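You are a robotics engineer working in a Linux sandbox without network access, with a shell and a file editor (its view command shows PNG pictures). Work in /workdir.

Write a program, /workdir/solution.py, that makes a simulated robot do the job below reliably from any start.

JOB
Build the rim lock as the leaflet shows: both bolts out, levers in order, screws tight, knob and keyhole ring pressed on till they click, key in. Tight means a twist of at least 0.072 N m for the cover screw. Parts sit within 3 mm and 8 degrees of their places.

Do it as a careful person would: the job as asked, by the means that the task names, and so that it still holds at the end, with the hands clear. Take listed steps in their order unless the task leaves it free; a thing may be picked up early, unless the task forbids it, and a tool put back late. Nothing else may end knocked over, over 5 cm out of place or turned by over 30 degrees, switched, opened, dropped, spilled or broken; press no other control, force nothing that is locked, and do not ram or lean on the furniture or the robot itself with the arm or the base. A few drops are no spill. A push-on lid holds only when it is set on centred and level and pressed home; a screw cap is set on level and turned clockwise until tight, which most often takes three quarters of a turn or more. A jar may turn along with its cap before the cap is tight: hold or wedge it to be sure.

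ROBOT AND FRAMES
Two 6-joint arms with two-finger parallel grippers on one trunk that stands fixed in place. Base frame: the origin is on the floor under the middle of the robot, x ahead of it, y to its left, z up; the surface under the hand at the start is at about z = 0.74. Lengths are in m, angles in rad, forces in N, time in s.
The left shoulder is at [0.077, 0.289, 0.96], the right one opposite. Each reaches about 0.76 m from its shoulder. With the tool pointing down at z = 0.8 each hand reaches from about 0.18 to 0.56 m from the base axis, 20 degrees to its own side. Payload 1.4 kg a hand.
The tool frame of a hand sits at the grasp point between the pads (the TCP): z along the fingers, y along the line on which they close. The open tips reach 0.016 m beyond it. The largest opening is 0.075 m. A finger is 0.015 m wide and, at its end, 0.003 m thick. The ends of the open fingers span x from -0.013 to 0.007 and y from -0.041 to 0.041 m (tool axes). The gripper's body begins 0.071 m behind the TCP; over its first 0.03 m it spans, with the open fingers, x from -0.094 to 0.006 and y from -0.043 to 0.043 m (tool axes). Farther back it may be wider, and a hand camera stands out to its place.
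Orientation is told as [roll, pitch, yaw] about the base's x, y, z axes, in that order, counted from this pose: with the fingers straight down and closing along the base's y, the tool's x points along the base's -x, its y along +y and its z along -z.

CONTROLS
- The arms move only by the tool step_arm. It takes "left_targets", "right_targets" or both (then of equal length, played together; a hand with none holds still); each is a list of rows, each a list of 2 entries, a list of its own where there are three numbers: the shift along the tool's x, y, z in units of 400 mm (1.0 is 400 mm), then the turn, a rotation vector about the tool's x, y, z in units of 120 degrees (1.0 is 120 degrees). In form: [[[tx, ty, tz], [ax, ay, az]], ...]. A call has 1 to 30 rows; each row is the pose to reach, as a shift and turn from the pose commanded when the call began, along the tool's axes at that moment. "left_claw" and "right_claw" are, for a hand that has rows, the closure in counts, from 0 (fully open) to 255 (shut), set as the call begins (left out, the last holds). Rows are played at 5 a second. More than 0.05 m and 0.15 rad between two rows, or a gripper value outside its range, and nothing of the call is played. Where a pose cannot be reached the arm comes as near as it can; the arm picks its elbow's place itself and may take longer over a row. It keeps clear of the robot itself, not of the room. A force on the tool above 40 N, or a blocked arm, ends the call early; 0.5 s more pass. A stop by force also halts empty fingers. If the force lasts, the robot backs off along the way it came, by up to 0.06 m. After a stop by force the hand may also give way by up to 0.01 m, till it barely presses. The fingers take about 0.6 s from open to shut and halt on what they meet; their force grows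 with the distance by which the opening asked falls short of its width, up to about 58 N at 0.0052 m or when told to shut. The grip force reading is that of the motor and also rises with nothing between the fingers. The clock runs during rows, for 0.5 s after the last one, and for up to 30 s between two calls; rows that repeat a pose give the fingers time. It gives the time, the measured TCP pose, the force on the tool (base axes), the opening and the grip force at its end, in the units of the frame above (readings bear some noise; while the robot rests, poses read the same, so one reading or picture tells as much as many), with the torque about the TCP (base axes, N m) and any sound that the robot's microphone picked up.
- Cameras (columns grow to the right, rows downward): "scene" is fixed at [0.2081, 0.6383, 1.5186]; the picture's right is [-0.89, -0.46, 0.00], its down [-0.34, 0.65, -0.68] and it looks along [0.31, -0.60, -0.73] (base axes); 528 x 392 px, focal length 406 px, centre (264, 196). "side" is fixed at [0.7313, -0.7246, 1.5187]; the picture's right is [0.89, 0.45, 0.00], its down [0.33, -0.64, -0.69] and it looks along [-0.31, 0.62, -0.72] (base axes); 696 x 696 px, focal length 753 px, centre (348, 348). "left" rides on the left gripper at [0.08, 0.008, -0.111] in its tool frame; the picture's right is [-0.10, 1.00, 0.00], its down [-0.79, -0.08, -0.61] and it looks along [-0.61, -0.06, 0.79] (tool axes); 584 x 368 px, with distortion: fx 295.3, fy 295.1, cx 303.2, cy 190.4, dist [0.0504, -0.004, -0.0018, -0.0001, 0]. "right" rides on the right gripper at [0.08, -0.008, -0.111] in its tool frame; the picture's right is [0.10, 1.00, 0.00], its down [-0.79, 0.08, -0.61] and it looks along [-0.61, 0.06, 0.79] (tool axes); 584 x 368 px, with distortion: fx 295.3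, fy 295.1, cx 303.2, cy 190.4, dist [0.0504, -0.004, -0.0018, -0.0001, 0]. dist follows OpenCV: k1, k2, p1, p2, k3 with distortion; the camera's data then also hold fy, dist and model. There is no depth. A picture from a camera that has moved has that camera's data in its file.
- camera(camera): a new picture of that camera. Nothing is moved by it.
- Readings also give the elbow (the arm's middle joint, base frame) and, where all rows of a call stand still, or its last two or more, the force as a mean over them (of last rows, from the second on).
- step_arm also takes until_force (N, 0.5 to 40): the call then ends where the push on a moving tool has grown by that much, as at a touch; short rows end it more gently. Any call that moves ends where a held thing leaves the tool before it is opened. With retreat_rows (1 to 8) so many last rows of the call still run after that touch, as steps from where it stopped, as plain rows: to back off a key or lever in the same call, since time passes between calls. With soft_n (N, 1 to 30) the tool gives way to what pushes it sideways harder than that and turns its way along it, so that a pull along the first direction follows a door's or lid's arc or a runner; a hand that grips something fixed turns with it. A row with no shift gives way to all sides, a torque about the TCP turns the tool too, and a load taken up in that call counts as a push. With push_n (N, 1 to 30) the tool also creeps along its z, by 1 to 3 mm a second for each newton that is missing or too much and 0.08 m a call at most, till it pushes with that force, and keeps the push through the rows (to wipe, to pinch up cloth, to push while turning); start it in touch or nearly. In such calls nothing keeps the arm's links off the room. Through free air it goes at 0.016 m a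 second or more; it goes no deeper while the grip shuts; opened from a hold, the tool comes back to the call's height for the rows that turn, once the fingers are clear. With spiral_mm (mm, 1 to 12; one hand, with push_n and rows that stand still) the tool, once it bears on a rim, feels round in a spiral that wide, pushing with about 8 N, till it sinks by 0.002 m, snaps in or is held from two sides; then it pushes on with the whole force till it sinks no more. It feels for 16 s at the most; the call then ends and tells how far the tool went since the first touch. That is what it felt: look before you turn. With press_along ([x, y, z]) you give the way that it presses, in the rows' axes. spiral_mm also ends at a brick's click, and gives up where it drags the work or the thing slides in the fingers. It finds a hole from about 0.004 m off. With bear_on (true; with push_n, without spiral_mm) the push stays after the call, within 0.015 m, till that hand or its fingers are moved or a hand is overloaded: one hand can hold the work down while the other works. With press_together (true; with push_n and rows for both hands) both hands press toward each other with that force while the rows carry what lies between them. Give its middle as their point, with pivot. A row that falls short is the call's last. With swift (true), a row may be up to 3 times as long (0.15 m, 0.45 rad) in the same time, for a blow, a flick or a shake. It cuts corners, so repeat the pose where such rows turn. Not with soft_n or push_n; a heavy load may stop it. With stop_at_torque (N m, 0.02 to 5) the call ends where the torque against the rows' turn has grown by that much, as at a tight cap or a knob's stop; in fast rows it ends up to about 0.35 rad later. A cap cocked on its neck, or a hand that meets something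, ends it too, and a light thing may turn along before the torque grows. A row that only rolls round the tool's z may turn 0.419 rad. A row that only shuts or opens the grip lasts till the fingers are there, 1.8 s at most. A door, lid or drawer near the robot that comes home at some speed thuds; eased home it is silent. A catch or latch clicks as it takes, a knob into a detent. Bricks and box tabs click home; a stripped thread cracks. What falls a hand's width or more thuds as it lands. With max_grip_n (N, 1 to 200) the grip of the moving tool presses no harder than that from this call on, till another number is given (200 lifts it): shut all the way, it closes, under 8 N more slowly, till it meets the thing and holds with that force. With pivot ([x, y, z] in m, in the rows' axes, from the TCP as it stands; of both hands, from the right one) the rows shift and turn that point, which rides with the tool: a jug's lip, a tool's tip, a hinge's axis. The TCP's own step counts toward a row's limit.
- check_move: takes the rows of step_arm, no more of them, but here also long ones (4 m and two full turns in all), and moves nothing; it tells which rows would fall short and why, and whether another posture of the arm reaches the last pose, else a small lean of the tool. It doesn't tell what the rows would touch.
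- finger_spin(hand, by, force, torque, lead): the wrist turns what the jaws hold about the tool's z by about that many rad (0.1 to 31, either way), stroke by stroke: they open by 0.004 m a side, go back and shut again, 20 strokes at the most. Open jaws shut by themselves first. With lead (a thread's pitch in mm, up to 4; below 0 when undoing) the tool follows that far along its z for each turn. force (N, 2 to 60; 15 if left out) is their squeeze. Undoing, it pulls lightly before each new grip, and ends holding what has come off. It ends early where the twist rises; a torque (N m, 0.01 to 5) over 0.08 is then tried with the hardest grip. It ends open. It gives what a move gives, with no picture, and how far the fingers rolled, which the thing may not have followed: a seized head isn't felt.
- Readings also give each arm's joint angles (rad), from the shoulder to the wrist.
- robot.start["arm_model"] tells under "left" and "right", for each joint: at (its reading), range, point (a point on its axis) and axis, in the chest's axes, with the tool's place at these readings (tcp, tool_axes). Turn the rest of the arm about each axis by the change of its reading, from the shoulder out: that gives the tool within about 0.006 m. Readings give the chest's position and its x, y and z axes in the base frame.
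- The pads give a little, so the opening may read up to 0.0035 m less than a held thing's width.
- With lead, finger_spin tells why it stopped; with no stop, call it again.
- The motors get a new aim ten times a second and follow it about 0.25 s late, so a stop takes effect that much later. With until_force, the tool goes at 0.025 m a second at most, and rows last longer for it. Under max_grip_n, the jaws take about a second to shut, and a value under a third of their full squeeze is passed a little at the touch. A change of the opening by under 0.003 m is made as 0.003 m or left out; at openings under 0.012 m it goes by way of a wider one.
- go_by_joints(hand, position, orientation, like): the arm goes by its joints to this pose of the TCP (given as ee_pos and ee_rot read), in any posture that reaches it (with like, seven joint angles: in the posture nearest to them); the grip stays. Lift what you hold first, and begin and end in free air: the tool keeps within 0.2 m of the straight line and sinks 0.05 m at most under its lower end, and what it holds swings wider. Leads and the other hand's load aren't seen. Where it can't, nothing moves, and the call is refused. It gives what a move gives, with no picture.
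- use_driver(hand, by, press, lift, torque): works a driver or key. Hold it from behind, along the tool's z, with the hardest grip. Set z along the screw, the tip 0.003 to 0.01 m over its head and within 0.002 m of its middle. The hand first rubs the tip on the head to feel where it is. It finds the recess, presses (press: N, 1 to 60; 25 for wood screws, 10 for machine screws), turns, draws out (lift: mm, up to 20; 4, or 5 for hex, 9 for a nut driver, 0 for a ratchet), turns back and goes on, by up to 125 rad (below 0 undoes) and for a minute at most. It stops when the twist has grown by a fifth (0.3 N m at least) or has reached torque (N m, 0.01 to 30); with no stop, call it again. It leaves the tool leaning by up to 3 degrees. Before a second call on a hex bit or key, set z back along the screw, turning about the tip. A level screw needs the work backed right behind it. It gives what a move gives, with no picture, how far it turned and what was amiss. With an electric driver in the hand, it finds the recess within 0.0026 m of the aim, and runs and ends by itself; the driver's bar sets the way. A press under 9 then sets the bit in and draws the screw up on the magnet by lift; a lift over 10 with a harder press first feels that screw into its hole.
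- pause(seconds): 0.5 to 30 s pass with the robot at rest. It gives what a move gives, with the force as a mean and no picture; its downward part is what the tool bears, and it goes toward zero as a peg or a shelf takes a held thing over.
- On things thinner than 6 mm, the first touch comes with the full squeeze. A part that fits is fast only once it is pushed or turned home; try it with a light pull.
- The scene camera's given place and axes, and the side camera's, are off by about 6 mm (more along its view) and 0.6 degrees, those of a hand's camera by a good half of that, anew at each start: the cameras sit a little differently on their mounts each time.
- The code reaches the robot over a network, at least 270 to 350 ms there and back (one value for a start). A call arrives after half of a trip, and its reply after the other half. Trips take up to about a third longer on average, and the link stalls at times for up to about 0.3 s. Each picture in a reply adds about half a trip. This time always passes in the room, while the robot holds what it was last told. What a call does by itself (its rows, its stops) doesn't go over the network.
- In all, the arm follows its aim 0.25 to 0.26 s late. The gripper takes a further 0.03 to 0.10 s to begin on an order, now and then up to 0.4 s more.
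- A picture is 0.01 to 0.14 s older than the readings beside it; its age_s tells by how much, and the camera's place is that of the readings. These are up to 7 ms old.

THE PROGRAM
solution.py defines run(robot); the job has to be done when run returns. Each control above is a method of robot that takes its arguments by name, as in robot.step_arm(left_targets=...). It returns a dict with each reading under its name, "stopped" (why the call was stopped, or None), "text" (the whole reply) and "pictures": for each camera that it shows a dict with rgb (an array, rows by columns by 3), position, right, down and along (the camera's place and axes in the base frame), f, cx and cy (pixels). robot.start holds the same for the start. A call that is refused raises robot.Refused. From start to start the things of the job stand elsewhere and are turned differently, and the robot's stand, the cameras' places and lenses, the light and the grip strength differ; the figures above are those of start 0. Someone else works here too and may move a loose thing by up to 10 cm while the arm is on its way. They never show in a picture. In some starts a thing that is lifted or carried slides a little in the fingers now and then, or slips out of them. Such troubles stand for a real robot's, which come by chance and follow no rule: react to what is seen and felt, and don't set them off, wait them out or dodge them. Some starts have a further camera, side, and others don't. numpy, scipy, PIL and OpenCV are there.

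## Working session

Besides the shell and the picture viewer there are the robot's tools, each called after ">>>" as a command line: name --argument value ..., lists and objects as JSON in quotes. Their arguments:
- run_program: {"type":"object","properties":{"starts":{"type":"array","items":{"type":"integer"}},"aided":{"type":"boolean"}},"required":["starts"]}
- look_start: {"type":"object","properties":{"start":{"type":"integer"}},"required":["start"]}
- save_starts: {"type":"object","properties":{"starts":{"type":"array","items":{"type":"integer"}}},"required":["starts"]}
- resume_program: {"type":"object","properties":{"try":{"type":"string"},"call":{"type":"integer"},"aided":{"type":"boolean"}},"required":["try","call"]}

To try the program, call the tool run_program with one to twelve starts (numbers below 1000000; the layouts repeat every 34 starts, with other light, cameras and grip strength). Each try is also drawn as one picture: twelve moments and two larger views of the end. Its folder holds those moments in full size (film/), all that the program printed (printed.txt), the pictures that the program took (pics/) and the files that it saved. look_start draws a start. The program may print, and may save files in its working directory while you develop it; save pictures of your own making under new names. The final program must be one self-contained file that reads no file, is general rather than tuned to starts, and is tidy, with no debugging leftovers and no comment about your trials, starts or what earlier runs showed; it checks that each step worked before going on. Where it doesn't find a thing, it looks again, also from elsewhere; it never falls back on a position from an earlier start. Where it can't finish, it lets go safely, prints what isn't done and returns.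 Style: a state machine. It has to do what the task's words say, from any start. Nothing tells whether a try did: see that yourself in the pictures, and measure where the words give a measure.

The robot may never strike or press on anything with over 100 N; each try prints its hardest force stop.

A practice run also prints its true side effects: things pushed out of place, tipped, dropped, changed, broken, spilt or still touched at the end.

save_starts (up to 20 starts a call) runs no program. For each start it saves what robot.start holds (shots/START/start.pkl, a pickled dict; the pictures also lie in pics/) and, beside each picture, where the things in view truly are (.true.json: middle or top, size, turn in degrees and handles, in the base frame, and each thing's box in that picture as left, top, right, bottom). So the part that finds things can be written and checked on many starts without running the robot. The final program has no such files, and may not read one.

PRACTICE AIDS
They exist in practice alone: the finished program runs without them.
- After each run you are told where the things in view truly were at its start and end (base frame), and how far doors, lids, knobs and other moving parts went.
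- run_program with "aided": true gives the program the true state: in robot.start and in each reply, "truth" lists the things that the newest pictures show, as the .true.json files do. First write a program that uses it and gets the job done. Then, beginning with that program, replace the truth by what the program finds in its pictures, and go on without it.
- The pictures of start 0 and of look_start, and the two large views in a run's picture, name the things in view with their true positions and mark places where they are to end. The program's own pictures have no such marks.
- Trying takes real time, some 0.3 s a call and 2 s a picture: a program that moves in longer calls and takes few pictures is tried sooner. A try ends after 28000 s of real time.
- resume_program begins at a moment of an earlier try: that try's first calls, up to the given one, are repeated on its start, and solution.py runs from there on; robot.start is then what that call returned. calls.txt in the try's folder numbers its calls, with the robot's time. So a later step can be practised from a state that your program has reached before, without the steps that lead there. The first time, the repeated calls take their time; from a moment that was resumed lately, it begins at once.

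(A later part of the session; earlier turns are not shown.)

```bash
cd /workdir && cp -r src bak/src_2005 && ls src tools dev && wc -l src/*.py && cat src/a_head.py src/b_shape.py
```

```text
dev:
cases.pkl
kin0.py
leaflets.pkl
params0.py
survey.py
wrap.py
x1.py
x2.py
x3.py
x4.py
x5.py
x6.py
x7.py
x8.py
x9.py

src:
a_head.py
b_shape.py
c_shapes.py
d_view.py
d_wfit.py
e_find.py
e_kin.py
f_arm.py
g_parts.py
h_calib.py
i_bench.py
j_plan.py
k_hold.py
k_hunt.py
k_screw.py
l_job.py

tools:
athome.py
ba.py
cache.py
calfit.py
cands.py
dimfit.py
dry.py
dryall.py
ev.py
finder.py
fitparts.py
handfit.py
handfit2.py
hunt.py
jumps.py
kinfit.py
layouts.py
lib.py
mk.py
mont.py
offline.py
oldclutter.py
ortho.py
picfile.py
picks.py
plans.py
resnap.py
resurvey.py
scores.py
sfm.py
snap.py
stats.py
story.py
sub.py
surveyed.py
truth.py
    97 src/a_head.py
   271 src/b_shape.py
    87 src/c_shapes.py
   134 src/d_view.py
    80 src/d_wfit.py
   157 src/e_find.py
    65 src/e_kin.py
   359 src/f_arm.py
   218 src/g_parts.py
    84 src/h_calib.py
   204 src/i_bench.py
   248 src/j_plan.py
   131 src/k_hold.py
   190 src/k_hunt.py
    69 src/k_screw.py
   260 src/l_job.py
  2654 total
"""Builds the rim lock with two arms, guided by the hand cameras.

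Lengths are in millimetres and poses are 4x4 matrices in the robot's base frame.
"""
import functools
import itertools
import re
from dataclasses import dataclass, field

import cv2
import numpy as np
from scipy import ndimage
from scipy.spatial import ConvexHull
from scipy.spatial.transform import Rotation

TABLE, TABLE_COLOUR = 740.0, np.array([0.775, 1.0, 1.015])
X, Y, Z = np.eye(3)
HAND_DOWN = np.diag([-1.0, 1.0, -1.0])


class Setback(Exception):
    """A step did not work out; the state machine may try it again."""


# ---------------------------------------------------------------- poses

def unit(v):
    return v / (np.linalg.norm(v, axis=-1, keepdims=True) + 1e-12)


def rot(vector):
    return Rotation.from_rotvec(vector).as_matrix()


def turn(axis, degrees):
    return rot(np.asarray(axis) * np.radians(degrees))


def rotvec(matrix):
    return Rotation.from_matrix(matrix).as_rotvec()


def pose(p=(0, 0, 0), r=None):
    t = np.eye(4)
    t[:3, 3] = p
    if r is not None:
        t[:3, :3] = r
    return t


def flat(x, y, z, yaw=0.0):
    return pose((x, y, z), turn(Z, yaw))


def inv(t):
    return pose(-t[:3, :3].T @ t[:3, 3], t[:3, :3].T)


def apply(t, points):
    return np.asarray(points) @ t[:3, :3].T + t[:3, 3]


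def apply_each(poses, points):
    return points @ np.swapaxes(poses[..., :3, :3], -1, -2) + poses[..., None, :3, 3]


def shifted(t, by):
    return pose(t[:3, 3] + by, t[:3, :3])


def nudged(t, twist, about):
    """Shifts t by twist[:3] and turns it by twist[3:] round the point `about`."""
    r = rot(twist[3:])
    return pose(about + twist[:3] + r @ (t[:3, 3] - about), r @ t[:3, :3])


def twist_between(a, b, point):
    """The shift of a point of a thing, and its turn, as it goes from pose a to pose b."""
    return np.r_[apply(b, point) - apply(a, point), rotvec(b[:3, :3] @ a[:3, :3].T)]


def angle_between(a, b):
    return np.degrees(np.linalg.norm(rotvec(a[:3, :3] @ b[:3, :3].T)))


def heading(v):
    return np.degrees(np.arctan2(v[1], v[0]))


def steps(limit, step):
    return np.arange(-int(limit / step), int(limit / step) + 1) * step


def sigmas(shift, degrees):
    return np.r_[np.ones(3) * shift, np.radians(np.ones(3) * degrees)]


# ---------------------------------------------------------------- solid shapes

def arc(x, y, radius, start=0, end=360):
    count = max(3, int(abs(end - start) / 15) + 1)
    angles = np.radians(np.linspace(start, end, count))
    points = np.c_[x + radius * np.cos(angles), y + radius * np.sin(angles)]
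    return [tuple(p) for p in (points[:-1] if abs(end - start) == 360 else points)]


def rect(x0, x1, y0, y1, radius=0.0):
    if not radius:
        return [(x0, y0), (x1, y0), (x1, y1), (x0, y1)]
    r = radius
    return (arc(x0 + r, y0 + r, r, 180, 270) + arc(x1 - r, y0 + r, r, 270, 360)
            + arc(x1 - r, y1 - r, r, 0, 90) + arc(x0 + r, y1 - r, r, 90, 180))


def encloses(loop, u, v):
    inside = np.zeros(np.broadcast(u, v).shape, bool)
    for (u0, v0), (u1, v1) in zip(loop, np.roll(loop, -1, 0)):
        if v0 != v1:
            inside ^= ((v0 > v) != (v1 > v)) & (u < u0 + (v - v0) * (u1 - u0) / (v1 - v0))
    return inside


def sides(loop):
    """Yields each side of a loop with its outward normal and that of the side before."""
    ends = np.roll(loop, -1, 0)
    normals = unit((ends - loop)[:, ::-1] * (1, -1))
    return zip(loop, ends, normals, np.roll(normals, 1, 0))


def between(a, b, spacing=1.0):
    count = max(1, round(np.linalg.norm(b - a) / spacing))
    return a + (b - a) * ((np.arange(count) + 0.5) / count)[:, None]


def crease(a, b, normal, other):
    """Rows of point, tangent and the normals of the two faces that meet there."""
    a, b = np.asarray(a, float), np.asarray(b, float)
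    return [np.r_[p, unit(b - a), normal, other] for p in between(a, b)]


class Prism:
    """An outline (anticlockwise) with holes, drawn out along z."""

    def __init__(self, outline, z0, z1, holes=()):
        self.loops = [np.array(outline, float)] + [np.array(h, float)[::-1] for h in holes]
        self.low = np.r_[self.loops[0].min(0), z0]
        self.high = np.r_[self.loops[0].max(0), z1]

    def contains(self, x, y, z):
        inside = np.logical_xor.reduce([encloses(loop, x, y) for loop in self.loops])
        return inside & (z > self.low[2]) & (z < self.high[2])

    def corners(self):
        return np.array([(*p, z) for p in self.loops[0] for z in (self.low[2], self.high[2])])

    def creases(self):
        z0, z1 = self.low[2], self.high[2]
        rows = []
        for a, b, normal, before in itertools.chain(*map(sides, self.loops)):
            rows += crease([*a, z1], [*b, z1], [*normal, 0], Z)
            rows += crease([*a, z0], [*b, z0], [*normal, 0], -Z)
            if normal @ before < 0.8:
                rows += crease([*a, z0], [*a, z1], [*normal, 0], [*before, 0])
        return rows

    def horizon(self, eye):
        return np.zeros((0, 9))


class Lathe:
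    """A profile of (radius, z), anticlockwise, swept round an upright axis."""

    def __init__(self, profile, x=0.0, y=0.0):
        self.profile = np.array(profile, float)
        self.centre = np.array([x, y, 0.0])
        radius = self.profile[:, 0].max()
        self.low = self.centre + (-radius, -radius, self.profile[:, 1].min())
        self.high = self.centre + (radius, radius, self.profile[:, 1].max())
        self.skin = np.array([[*p, *normal] for a, b, normal, _ in sides(self.profile)
                              for p in between(a, b) if abs(normal[0]) > 0.05 and p[0] > 0])

    def contains(self, x, y, z):
        return encloses(self.profile, np.hypot(x - self.centre[0], y - self.centre[1]) + 1e-6, z)

    def corners(self):
        return np.array([(*p, z) for radius, z in self.profile for p in arc(*self.centre[:2], radius)])

    def creases(self):
        rows = []
        for (radius, z), _, normal, before in sides(self.profile):
            if radius > 0 and normal @ before < 0.85:
                for a in np.linspace(0, 2 * np.pi, int(6.3 * radius) + 1, endpoint=False):
                    out = np.array([np.cos(a), np.sin(a), 0])
                    rows.append(np.r_[self.centre + out * radius + Z * z, -out[1], out[0], 0,
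                                      out * normal[0] + Z * normal[1], out * before[0] + Z * before[1]])
        return rows

    def horizon(self, eye):
        """Rows of point, tangent and normal where the surface turns away from the eye."""
        eye = eye - self.centre
        radius, z, n_out, n_up = self.skin.T
        cosine = (radius * n_out + (z - eye[2]) * n_up) / (n_out * (np.hypot(*eye[:2]) + 1e-6))
        keep = np.tile(np.abs(cosine) < 1, 2)
        swing = np.arccos(np.clip(cosine, -1, 1))
        a = (np.arctan2(eye[1], eye[0]) + np.r_[swing, -swing])[keep]
        radius, z, n_out, n_up = np.tile(self.skin, (2, 1))[keep].T[..., None]
        out = np.c_[np.cos(a), np.sin(a), 0 * a]
        points, normals = out * radius + Z * z, out * n_out + Z * n_up
        return np.c_[points + self.centre, unit(np.cross(normals, points - eye)), normals]


class Wire:
    """A round wire along a line of closely spaced points."""

    def __init__(self, points, radius):
        self.points, self.radius = np.array(points), radius
        self.low, self.high = self.points.min(0) - radius, self.points.max(0) + radius

    def contains(self, x, y, z):
        return np.any([(x - a) ** 2 + (y - b) ** 2 + (z - c) ** 2 < self.radius ** 2
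                       for a, b, c in self.points], axis=0)

    def corners(self):
        return self.points

    def creases(self):
        return []

    def horizon(self, eye):
        along = unit(np.gradient(self.points, axis=0))
        normals = unit(np.cross(along, eye - self.points))
        return np.vstack([np.c_[self.points + s * self.radius * normals, along, s * normals] for s in (1, -1)])


class Hull:
    """The convex hull of some points."""

    def __init__(self, points):
        self.hull = ConvexHull(points)
        self.low, self.high = self.hull.min_bound, self.hull.max_bound

    def contains(self, x, y, z):
        return np.all([a * x + b * y + c * z + d < 0 for a, b, c, d in self.hull.equations], axis=0)

    def corners(self):
        return self.hull.points

    def creases(self):
        rows, hull = [], self.hull
        for i, neighbours in enumerate(hull.neighbors):
            for k, j in enumerate(neighbours):
                if i < j and hull.equations[i, :3] @ hull.equations[j, :3] < 0.85:
                    a, b = hull.points[np.delete(hull.simplices[i], k)]
                    rows += crease(a, b, hull.equations[i, :3], hull.equations[j, :3])
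        return rows

    def horizon(self, eye):
        return np.zeros((0, 9))


def box(x0, x1, y0, y1, z0, z1):
    return Prism(rect(x0, x1, y0, y1), z0, z1)


def post(x, y, radius, z0, z1, bore=0.0, chamfer=0.0):
    top = [(radius, z1 - chamfer), (radius - chamfer, z1)] if chamfer else [(radius, z1)]
    return Lathe([(bore, z0), (radius, z0), *top, (bore, z1)], x, y)


class Shape:
    """A union of solids: its edges for the cameras, its voxels for hiding and clearance."""
    VOXEL = 0.5
    REACH = 12

    def __init__(self, *solids):
        self.solids = solids
        self.low = np.min([s.low for s in solids], axis=0)
        self.high = np.max([s.high for s in solids], axis=0)
        self.centre = (self.low + self.high) / 2
        self.radius = np.linalg.norm(self.high - self.centre)
        self.origin = np.floor(self.low) - 1
        self.voxels = np.zeros((np.ceil(self.high + 1 - self.origin) / self.VOXEL).astype(int), bool)
        for solid in solids:
            first, last = (((v - self.origin) / self.VOXEL).astype(int) for v in (solid.low, solid.high))
            block = tuple(slice(a, b + 1) for a, b in zip(first, last))
            self.voxels[block] |= solid.contains(*[o + (i + 0.5) * self.VOXEL
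                                                   for o, i in zip(self.origin, np.ogrid[block])])
        self.creases = self._outer_creases()
        self.corners = [solid.corners() for solid in solids]
        coarse = np.pad(self.voxels[::2, ::2, ::2], self.REACH)
        self.gaps = (ndimage.distance_transform_edt(~coarse) - 0.5).astype(np.float16)
        self.skin = np.argwhere(coarse & ~ndimage.binary_erosion(coarse)) - self.REACH + 0.25 + self.origin
        self.area = len(self.skin)
        self.skin = self.skin[np.random.default_rng(0).permutation(self.area)[:600]]

    def some(self, count):
        """Points spread over the surface."""
        return self.skin[:count]

    def _outer_creases(self):
        """Keeps the ridges and furrows of the union and drops the seams between solids."""
        rows = np.array([row for solid in self.solids for row in solid.creases()]).reshape(-1, 12)
        points, a, b = rows[:, :3], rows[:, 6:9], rows[:, 9:]
        across, out = unit(a - b), unit(a + b)
        filled = [np.any([s.contains(*(points + 0.2 * d).T) for s in self.solids], axis=0)
                  for d in (out, across, -across)]
        ridge = ~filled[0] & ~filled[1] & ~filled[2]
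        furrow_a, furrow_b = filled[0] & ~filled[1] & filled[2], filled[0] & filled[1] & ~filled[2]
        rows[furrow_a, 9:] *= -1
        rows[furrow_b, 6:9] *= -1
        return rows[ridge | furrow_a | furrow_b]

    def edges(self, eye):
        """Rows of point, tangent and outward direction of the edges that face the eye."""
        c = self.creases
        sight = unit(eye - c[:, :3])
        facing = np.maximum((c[:, 6:9] * sight).sum(1), (c[:, 9:] * sight).sum(1)) > 0.03
        c = c[facing]
        return np.vstack([np.c_[c[:, :6], unit(c[:, 6:9] + c[:, 9:])]] + [s.horizon(eye) for s in self.solids])

    def hides(self, points, eye):
        """Tells which of the points the shape hides from the eye."""
        sight = unit(eye - points) + 1e-9
        spans = (np.array([self.low, self.high])[:, None] - points) / sight
        enter, leave = np.maximum(spans.min(0).max(1), 0.5), spans.max(0).min(1)
        hidden = enter < leave
        if hidden.any():
            steps = np.arange(0, (leave - enter)[hidden].max(), 0.8)
            depth = np.minimum(enter[hidden, None] + steps, leave[hidden, None])
            cells = (points[hidden, None] - self.origin + sight[hidden, None] * depth[..., None]) / self.VOXEL
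            hidden[hidden] = self.voxels[tuple(cells.astype(np.int32).T)].any(0)
        return hidden

    def gap(self, points):
        """Distance of each point from the shape, cut off at REACH."""
        cells = np.rint(points - self.origin + self.REACH - 0.25).astype(int)
        near = ((cells >= 0) & (cells < self.gaps.shape)).all(-1)
        gaps = np.full(near.shape, float(self.REACH))
        gaps[near] = np.minimum(self.gaps[tuple(cells[near].T)], self.REACH)
        return gaps


class Sketch:
    """Lines that are always in plain sight."""

    def __init__(self, *lines):
        self.rows = np.array([np.r_[p, unit(b - a), 0, 0, 0] for line in map(np.array, lines)
                              for a, b in zip(line, line[1:]) for p in between(a, b, 0.7)])

    def edges(self, eye):
        return self.rows

    def hides(self, points, eye):
        return np.zeros(len(points), bool)


def gaps(points, things):
    """The least distance of each point from some things, each given as a shape and its pose."""
    least = np.full(points.shape[:-1], float(Shape.REACH))
    low, high = (extreme(points.reshape(-1, 3), axis=0, initial=start) for extreme, start in ((np.min, 1e4), (np.max, -1e4)))
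    for shape, where in things:
        middle, radius = apply(where, shape.centre), shape.radius + Shape.REACH
        if np.linalg.norm(middle - np.clip(middle, low, high)) < radius:
            near = ((points - middle) ** 2).sum(-1) < radius ** 2
            least[near] = np.minimum(least[near], shape.gap(apply(inv(where), points[near])))
    return least
```

```bash
cd /workdir && cat src/e_kin.py src/f_arm.py
```

```text
# ---------------------------------------------------------------- arm geometry

def spun(axis, angles):
    """Poses that turn about the x, y or z axis (0, 1 or 2) by an array of angles."""
    i, j = (axis + 1) % 3, (axis + 2) % 3
    t = np.tile(np.eye(4), (*np.shape(angles), 1, 1))
    t[..., i, i] = t[..., j, j] = np.cos(angles)
    t[..., j, i] = np.sin(angles)
    t[..., i, j] = -t[..., j, i]
    return t


class Linkage:
    """Kinematics of one arm. At zero the upper arm stands, the forearm is level and the hand hangs."""
    AXES = (2, 1, 1, 1, 0, 2)
    STRETCHED = 0.2 - np.pi / 2

    def __init__(self, model, chest):
        moving = [0, 1, 3, 4, 5, 6]
        at, limits, axes, points = (np.array(model[k])[moving] for k in ("at", "range", "axis", "point"))
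        points = (points + chest) * 1000
        tool = pose((np.array(model["tcp"]) + chest) * 1000, Rotation.from_matrix(model["tool_axes"]).as_matrix().T)
        wrist = points[4] + axes[4] * ((points[5] - points[4]) @ axes[4])
        self.base = np.r_[points[0, :2], points[1, 2]]
        self.lengths = np.linalg.norm(np.diff([self.base, *points[1:4], wrist], axis=0), axis=1)
        self.wrist = apply(inv(tool), wrist)
        offset, upper, fore, drop = self.lengths
        self.links = [pose(self.base), pose(X * offset), pose(Z * upper), pose(X * fore), pose(-Z * drop), pose()]
        self.flange = inv(pose(self.wrist, HAND_DOWN))
        start = self.joints(tool)
        signs = np.sign([frame[:3, k] @ axis for frame, k, axis in zip(self.frames(start), self.AXES, axes)])
        self.limits = np.sort(start[:, None] + signs[:, None] * (limits - at[:, None]))

    def frames(self, joints):
        """The pose of each link, and last that of the tool."""
        frames = [np.eye(4)]
        for link, axis, angle in zip(self.links, self.AXES, np.moveaxis(joints, -1, 0)):
            frames.append(frames[-1] @ link @ spun(axis, angle))
        return frames[1:] + [frames[-1] @ self.flange]

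    def tool(self, joints):
        return self.frames(joints)[-1]

    def joints(self, tool):
        """Joint angles for tool poses; NaN where the arm is too short."""
        offset, upper, fore, drop = self.lengths
        x, y, z = np.moveaxis(tool[..., :3, :3] @ self.wrist + tool[..., :3, 3] - self.base, -1, 0)
        yaw = np.arctan2(y, x)
        m = spun(2, -yaw)[..., :3, :3] @ tool[..., :3, :3] @ HAND_DOWN
        pitch = np.arctan2(m[..., 0, 2], m[..., 2, 2])
        out, up = np.hypot(x, y) - offset + drop * np.sin(pitch), z + drop * np.cos(pitch)
        span = np.hypot(out, up)
        with np.errstate(invalid="ignore"):
            shoulder = np.arctan2(out, up) - np.arccos((upper ** 2 + span ** 2 - fore ** 2) / (2 * upper * span))
            elbow = np.arcsin((upper ** 2 + fore ** 2 - span ** 2) / (2 * upper * fore))
            side = -np.arcsin(m[..., 1, 2])
        return np.stack([yaw, shoulder, elbow, pitch - shoulder - elbow, side,
                         np.arctan2(m[..., 1, 0], m[..., 1, 1])], -1)

    def leeway(self, joints):
        """Degrees left to the nearest joint limit or to the stretched elbow."""
        room = np.minimum(joints - self.limits[:, 0], self.limits[:, 1] - joints)
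        room[..., 2] = np.minimum(room[..., 2], (joints[..., 2] - self.STRETCHED) / 2)
        return np.degrees(np.nan_to_num(room.min(-1), nan=-1.0))

# ---------------------------------------------------------------- one arm

TIPS = 16 * Z


def hand_points(opening):
    """Points on the fingers, palm, wrist and camera, in the tool's frame."""
    points = []
    for z in (16, 14, 11, 8, 4, 0, -5, -11, -18, -26, -37, -50):
        back, front, inner, outer = (np.interp(-z, -FINGER[:, 0], column) for column in FINGER.T[1:])
        points += [(x, side * (opening / 2 + y), z) for x in np.linspace(back, front, 5 if z > 6 else 7)
                   for y in (inner, outer) for side in (1, -1)]
    points += itertools.product(np.linspace(-94, 9, 6), np.linspace(-48, 48, 6), [-55])
    points += itertools.product((-94, -44, 9), (-48, 48), (-80, -105))
    points += itertools.product((-85, -44, -5), (-38, 38), (-140, -200))
    points += itertools.product((40, 74, 102), (-20, 20), (-104, -132))
    return np.array(points)


def hand_shapes(opening):
    return [(FINGERS[side], pose((0, side * opening / 2, 0))) for side in (1, -1)] + [(PALM, pose())]


def platform_gap(points):
    """How far points stay from the platform that the arms stand on."""
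    return np.maximum(points[..., 0] - 160, points[..., 2] - 860)


def glide(start, end, stride=30.0, with_start=False):
    """Evenly spaced poses on the straight way from start to end."""
    shift, swing = end[:3, 3] - start[:3, 3], rotvec(end[:3, :3] @ start[:3, :3].T)
    count = int(max(np.linalg.norm(shift) / stride, np.linalg.norm(swing) / 0.1)) + 1
    return [nudged(start, np.r_[shift, swing] * k / count, start[:3, 3]) for k in range(not with_start, count + 1)]


def way_in(tools):
    """The direction from which the open hand comes to a thing that lies on the bench."""
    return unit(Z - 2 * tools[..., :3, 2])


def camera_pose(picture):
    axes = np.array([picture["right"], picture["down"], picture["along"]]).T
    return pose(np.array(picture["position"]) * 1000, Rotation.from_matrix(axes).as_matrix())


class Uncharted:
    """What is taken for granted about the bench until it has been surveyed."""
    HEADROOM = 90

    def roof(self, points):
        return TABLE + 35

    def leaflet_gap(self, points):
        return LEAFLET_FOOT + LEAFLET_SLOPE * (points[..., 2] - TABLE) - points[..., 0]


class Arm:
    """Moves one hand in true coordinates and takes its pictures.

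    The motors' readings are off by a constant angle and a little sag at each joint, and the
    camera and the shoulder sit a little off their mounts. `errors` holds all that once it has
    been measured. The first joint also has some play, which is kept track of as it turns.
    """
    SAFE_HEIGHT = TABLE + 125
    LAG = np.array([2.5, 3.5, 6.5, 6.5, 2.8, 3.0]) / 1000
    SHAKE = np.outer([1, -0.85, 0.7, -0.55, 0.4, -0.25, 0.1, 0], [8, 12, -11, 16, 12, 14]) / 1000
    ERROR_DOUBT = np.r_[np.radians([2.0] * 6), 5e-5, 8e-5, 2e-4, 2e-4, sigmas(0.8, 0.3), sigmas(5, 0.7)]
    PLAY = 0.0015
    STIFFNESS = np.array([80, 80, 80, 10, 10, 10]) * 1000.0
    ATTITUDES = [turn(Z, yaw) @ turn(Y, -tilt) @ turn(X, lean) @ HAND_DOWN
                 for yaw in range(-165, 180, 15) for tilt in (-20, -10, 0, 10, 20, 30) for lean in (-15, 0, 15)]

    def __init__(self, robot, side):
        self.robot, self.side = robot, side
        self.sign = 1 if side == "left" else -1
        self.linkage = Linkage(robot.start["arm_model"][side], np.array(robot.start["chest position"]))
        self.swing, self.play_taken, self.clicked = 0.0, 0.0, False
        self.take(robot.start)
        self.lose_aim()
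        self.mount = inv(self.reading) @ camera_pose(robot.start["pictures"][side])
        self.balance = colour_balance(robot.start["pictures"][side]["rgb"])
        self.errors = np.zeros(len(self.ERROR_DOUBT))
        self.unload()
        self.ground = Uncharted()

    def take(self, reply):
        """Keeps the readings of a reply."""
        orientation = Rotation.from_euler("xyz", reply[f"{self.side}_ee_rot"]).as_matrix() @ HAND_DOWN
        reading = pose(np.array(reply[f"{self.side}_ee_pos"]) * 1000, orientation)
        swing = self.linkage.joints(reading)[0]
        self.swing, self.play_taken = swing, np.clip(self.play_taken + self.swing - swing, -self.PLAY, self.PLAY)
        self.reading = nudged(reading, np.r_[0, 0, 0, Z * self.play_taken], self.linkage.base)
        self.opening = reply[f"{self.side}_opening"] * 1000
        self.clicked |= bool(re.search("heard:.*(snap|click)", reply["text"]))
        self.reply = reply

    # ---- readings and true poses

    def camera(self, reading, errors):
        joints = self.linkage.joints(reading)
        frames = self.linkage.frames(joints)
        weight = apply(reading, (-44, 0, -110))
        levers = [np.cross(f[:3, k], f[:3, 3] - weight)[2] for f, k in zip(frames[1:5], Linkage.AXES[1:5])]
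        joints += errors[:6] + np.r_[0, errors[6:10] * levers, 0]
        camera = self.linkage.tool(joints) @ self.mount @ pose(errors[10:13], rot(errors[13:16]))
        return nudged(camera, errors[16:], self.linkage.base)

    def true_pose(self, reading):
        return self.camera(reading, self.errors) @ inv(self.mount)

    @property
    def tool(self):
        return self.true_pose(self.reading)

    def rough_joints(self, tools):
        shoulder = nudged(pose(), self.errors[16:], self.linkage.base)
        mount = self.mount @ pose(self.errors[10:13], rot(self.errors[13:16]))
        return self.linkage.joints(inv(shoulder) @ tools @ self.mount @ inv(mount)) - self.errors[:6]

    def leeway(self, tools):
        return self.linkage.leeway(self.rough_joints(tools))

    def reading_for(self, tool):
        if self.leeway(tool) < -3:
            raise Setback(f"a pose is out of the {self.side} arm's reach")
        reading = self.linkage.tool(self.rough_joints(tool))
        return reading @ inv(self.true_pose(reading)) @ tool

    # ---- moves

    def lose_aim(self):
        self.aim, self.aim_known = self.reading, False

    def try_play(self, aims, **options):
        """Commands a row of poses, given as the motors read them, and tells whether it was played to its end."""
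        for chunk in np.array_split(np.array(aims), (len(aims) - 1) // 30 + 1):
            rows = [[list(s[:3, 3] / 400), list(np.degrees(rotvec(s[:3, :3])) / 120)] for s in inv(self.aim) @ chunk]
            self.take(self.robot.step_arm(**{f"{self.side}_targets": rows}, **options))
            self.aim = chunk[-1]
            if self.reply["stopped"] or "out of reach" in self.reply["text"]:
                self.lose_aim()
                return False
        return True

    def play(self, aims, **options):
        if not self.try_play(aims, **options):
            raise Setback(self.reply["stopped"] or f"the {self.side} hand fell short of a pose")

    def compliance(self, tool, point=TIPS):
        """By how much each joint's aim has to lead for every newton that a point of the tool presses down."""
        frames = self.linkage.frames(self.rough_joints(tool) + self.errors[:6])
        arms = [np.cross(apply(frames[-1], point) - f[:3, 3], f[:3, k])[2] for f, k in zip(frames, Linkage.AXES)]
        return np.nan_to_num(arms) / self.STIFFNESS

    def droop(self, tool):
        """By how much the load pulls each joint down."""
        return self.weight * self.compliance(tool, self.load.mean(0)) if self.weight else 0.0

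    def aims_for(self, tools, forces=0.0, point=TIPS):
        """Aims that take the hand from the first of some poses through the others, pressing down with some forces.

        Each leads its pose by as much as friction, the load and the force hold the joints back.
        """
        joints, lags = self.linkage.joints(np.array([self.reading_for(tool) for tool in tools])), [np.zeros(6)]
        for turned in np.nan_to_num(np.diff(joints, axis=0)):
            lags.append(np.clip(lags[-1] + 2 * turned, -self.LAG, self.LAG))
        leads = np.array(lags) - self.droop(tools[-1]) + np.outer(forces, self.compliance(tools[-1], point))
        return list(self.linkage.tool(joints + leads)[1:])

    def move(self, target, stride=15.0, force=0.0):
        self.follow(self.aims_for(glide(self.tool, target, stride, True), force))

    def rock(self, aims):
        """Plays aims that swing to and fro and die away, which leaves the first joint in the middle of its play."""
        self.play(glide(self.aim, aims[0], 15.0) + aims[1:])
        self.play_taken = 0.0
        self.take(self.reply)

    def ease(self, target, *onward, force=0.0):
        """Goes to a pose, shakes the friction out of the joints there, and goes on through some further poses."""
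        joints = self.linkage.joints(self.reading_for(target)) - self.droop(target)
        forces = force * np.linspace(0, 1, len(onward) + 1) ** 4
        self.rock([*self.linkage.tool(joints + np.r_[self.SHAKE[-1:], self.SHAKE]), *self.aims_for([target, *onward], forces)])

    def land(self, target, way, height, touch=False):
        """Comes straight down on a pose, and again if the fingertips end too far off. With `touch` they may stop on the table."""
        goal = shifted(target, -2 * touch * Z)
        for attempt in range(6):
            self.ease(*glide(shifted(goal, height * way), goal, 4.0, True))
            miss = twist_between(self.tool, target, TIPS)
            if touch:
                miss[2] = min(miss[2] + 1.0, 0)
            if np.linalg.norm(miss[:3] / (1.3, 1.3, 0.7)) < 1 + attempt / 5 or np.linalg.norm(miss[:3]) > 10:
                break
            goal = nudged(goal, 0.4 * miss, apply(goal, TIPS))
        if np.linalg.norm(miss[:3]) > 4:
            raise Setback(f"something is in the way of the {self.side} hand")

    def press(self):
        """Presses straight down, harder and harder, till something clicks or the robot will press no more."""
        start, compliance = self.aim, self.compliance(self.tool)
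        for force in (6, 10, 14, 18, 22, 26, 30, 33, 40):
            aim = self.linkage.tool(self.linkage.joints(start) + compliance * force)
            if not self.try_play(glide(self.aim, aim, 6.0) + [aim] * 2):
                return
            if self.clicked:
                break
        self.play(glide(self.aim, start, 10.0))

    def drag(self, by):
        """Bears lightly on what the fingertips touch, and draws it along."""
        start = self.tool
        self.move(start, force=3.0)
        self.move(shifted(start, by), 5.0, 3.0)
        self.move(shifted(self.tool, 20 * Z))

    def outline(self, joints):
        """Where the points of the hand and of its load truly are at some joint angles."""
        return apply(self.true_pose(self.linkage.tool(joints)), np.vstack([hand_points(self.opening), self.load]))

    def lifted(self, joints, rise, back):
        """Joint angles with the tool that much higher and nearer. At its limits the arm draws in and the wrist gives way."""
        inward = -turn(Z, np.degrees(joints[0])) @ X
        options = self.linkage.joints(np.array([shifted(self.linkage.tool(joints), Z * rise + inward * (back + by))
                                                for by in np.linspace(0, rise, 8)]))
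        bent = np.nan_to_num(options[:, 2], nan=-np.pi) > min(joints[2], self.linkage.STRETCHED + 0.06) - 1e-6
        chosen = options[bent.argmax()] if bent.any() else joints
        return np.clip(chosen, self.linkage.limits[:, 0] + 0.02, self.linkage.limits[:, 1] - 0.02)

    def route(self, start, end, level):
        """Joint angles for the way up, across and down. The hand and its load cross above a level, clear of the leaflet."""
        def climb(joints, back=0.0):
            rise = max(0.0, level - self.outline(joints)[:, 2].min())
            return [self.lifted(joints, by, back) for by in np.linspace(0, rise, int(rise / 20) + 2)]

        def leaflet_gap(way):
            return min(self.ground.leaflet_gap(self.outline(joints)).min() for joints in way)

        up, down = climb(start), climb(end)
        sweep = np.linspace(up[-1], down[-1], int(np.abs(down[-1] - up[-1]).max() / 0.09) + 2)
        for back in range(0, 200, 30):
            across = [climb(joints, back)[-1] for joints in sweep]
            if leaflet_gap(across) > min(20, leaflet_gap([up[-1], down[-1]]) - 4):
                break
        return up, across, down[::-1]

    def travel(self, target):
        """Goes to a pose in free air, no higher than it takes to clear what lies beneath the way."""
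        start, end = self.linkage.joints(self.reading), self.linkage.joints(self.reading_for(target))
        points = np.vstack([self.outline(joints) for joints in self.route(start, end, self.SAFE_HEIGHT)[1]])
        spare = (points[:, 2] - self.ground.roof(points)).min() - self.ground.HEADROOM
        up, across, down = self.route(start, end, self.SAFE_HEIGHT - max(spare, 0))
        if not self.aim_known:
            self.follow(self.linkage.tool(np.array(up)))
            self.regain_aim()
            up = up[-1:]
        self.follow(self.linkage.tool(np.array([*up[1:], *across, *down]) - self.droop(target)))

    def unload(self):
        self.load, self.weight = np.zeros((0, 3)), 0.0

    def follow(self, poses):
        self.play([aim for a, b in zip([self.aim, *poses], poses) for aim in glide(a, b, 40.0)])

    def regain_aim(self):
        """Commands an absolute pose, so that the relative rows count from a known one."""
        angles = Rotation.from_matrix(self.aim[:3, :3] @ HAND_DOWN).as_euler("xyz")
        self.take(self.robot.go_by_joints(hand=self.side, position=list(self.aim[:3, 3] / 1000),
                                          orientation=list(angles)))
        self.aim_known = True

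    def set_opening(self, width, force=200):
        claw = int(np.clip(round(255 * (1 - width / WIDEST)), 0, 255))
        for play in (self.try_play, self.play):
            if play([self.aim] * (4 if force > 8 else 8), max_grip_n=force, **{f"{self.side}_claw": claw}):
                break

    def open_wide(self):
        if self.opening < WIDEST - 1:
            self.set_opening(WIDEST)

    def withdraw(self):
        """Lets go of whatever the fingers may have caught, and takes them back and up as far as that can be done."""
        self.unload()
        self.try_play(glide(self.aim, self.reading))
        self.set_opening(self.opening + 4)
        self.try_play(glide(self.aim, shifted(self.reading, 30 * way_in(self.reading)), 8.0))

    @property
    def rest(self):
        return pose((230, self.sign * 400, 960), turn(Z, self.sign * 20) @ HAND_DOWN)

    @property
    def parked(self):
        return np.linalg.norm((self.tool - self.rest)[:3, 3]) < 40

    def park(self):
        if not self.parked:
            self.travel(self.rest)

    # ---- pictures

    def place(self, view):
        """Sets the camera's pose, its colours and the hand's shapes of a picture by the present calibration."""
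        view.camera, view.balance = self.camera(view.reading, self.errors), self.balance
        view.hand = [(shape, inv(self.mount) @ where) for shape, where in view.shapes]

    def look(self):
        self.take(self.robot.pause(seconds=0.5))
        view = View(self.robot.camera(camera=self.side)["pictures"][self.side])
        view.arm, view.reading, view.shapes = self, self.reading, hand_shapes(self.opening)
        self.place(view)
        return view

    def find_eye(self, pictures):
        """Measures where the camera sits on the hand, from the mean of some pictures of the open fingers."""
        hand = pose(Z * 2 * TABLE)
        view = View(dict(pictures[0], rgb=np.mean([picture["rgb"] for picture in pictures], axis=0)), hand @ self.mount)
        match = Match([view], open_jaws(self.sign))
        jaws = match.search(hand, view.camera, steps(9, 0.6), steps(9, 0.6), steps(15, 1.5), [0], [0], [0])
        jaws = match.refine(jaws, view.camera, sigmas(4, 0.2), (2.5, 2, 1.5, 1, 0.7, 0.7, 0.7))
        self.mount = inv(jaws) @ view.camera

    def vantages(self, spot, distances):
        """Reachable poses from which the camera has a spot in plain sight, and how poor each view is."""
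        sight = self.mount[:3, :3] @ unit(np.array([0, -0.27, 1]))
        tools = np.array([pose(spot - r @ (self.mount[:3, 3] + sight * d), r) for d in distances for r in self.ATTITUDES])
        slants = np.degrees(np.arccos(-tools[:, 2, :3] @ sight))
        flaws = np.maximum(slants, 22) + np.repeat(distances, len(self.ATTITUDES)) / 8 - min(distances) / 8
        ok = self.leeway(tools) > 5
        points = apply_each(tools[ok], hand_points(WIDEST)[::3])
        ok[ok] = ((points[..., 2] > self.ground.roof(points) + 35) & (self.ground.leaflet_gap(points) > 15)
                  & (platform_gap(points) > 25)).all(1)
        return tools[ok], flaws[ok]

    def effort(self, tools):
        """Degrees by which the busiest joint has to turn to get to each pose."""
        return np.degrees(np.abs(self.rough_joints(tools) - self.linkage.joints(self.reading)).max(-1))

    def look_at(self, spot, distances):
        tools, flaws = self.vantages(spot, distances)
        if not len(tools):
            raise Setback(f"the {self.side} camera cannot be brought to a place")
        self.travel(tools[np.argmin(flaws + 0.25 * self.effort(tools))])
        return self.look()

    def stereo(self, spot, distances):
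        """Two poses that see a spot from well apart, and how poor the pair is."""
        tools, flaws = self.vantages(spot, distances)
        if not len(tools):
            return np.inf, []
        sights = unit(apply_each(tools, self.mount[None, :3, 3])[:, 0] - spot)
        some = np.argsort(flaws + 0.05 * self.effort(tools))[:400]
        apart = np.degrees(np.arccos(np.clip(sights[some] @ sights[some].T, -1, 1)))
        joints = np.degrees(self.rough_joints(tools[some]))
        costs = (flaws[some, None] + flaws[some] + 1.5 * np.maximum(32 - apart, 0)
                 + 0.05 * np.abs(joints[:, None] - joints).max(-1))
        return costs.min(), tools[some[list(np.unravel_index(costs.argmin(), costs.shape))]]
```

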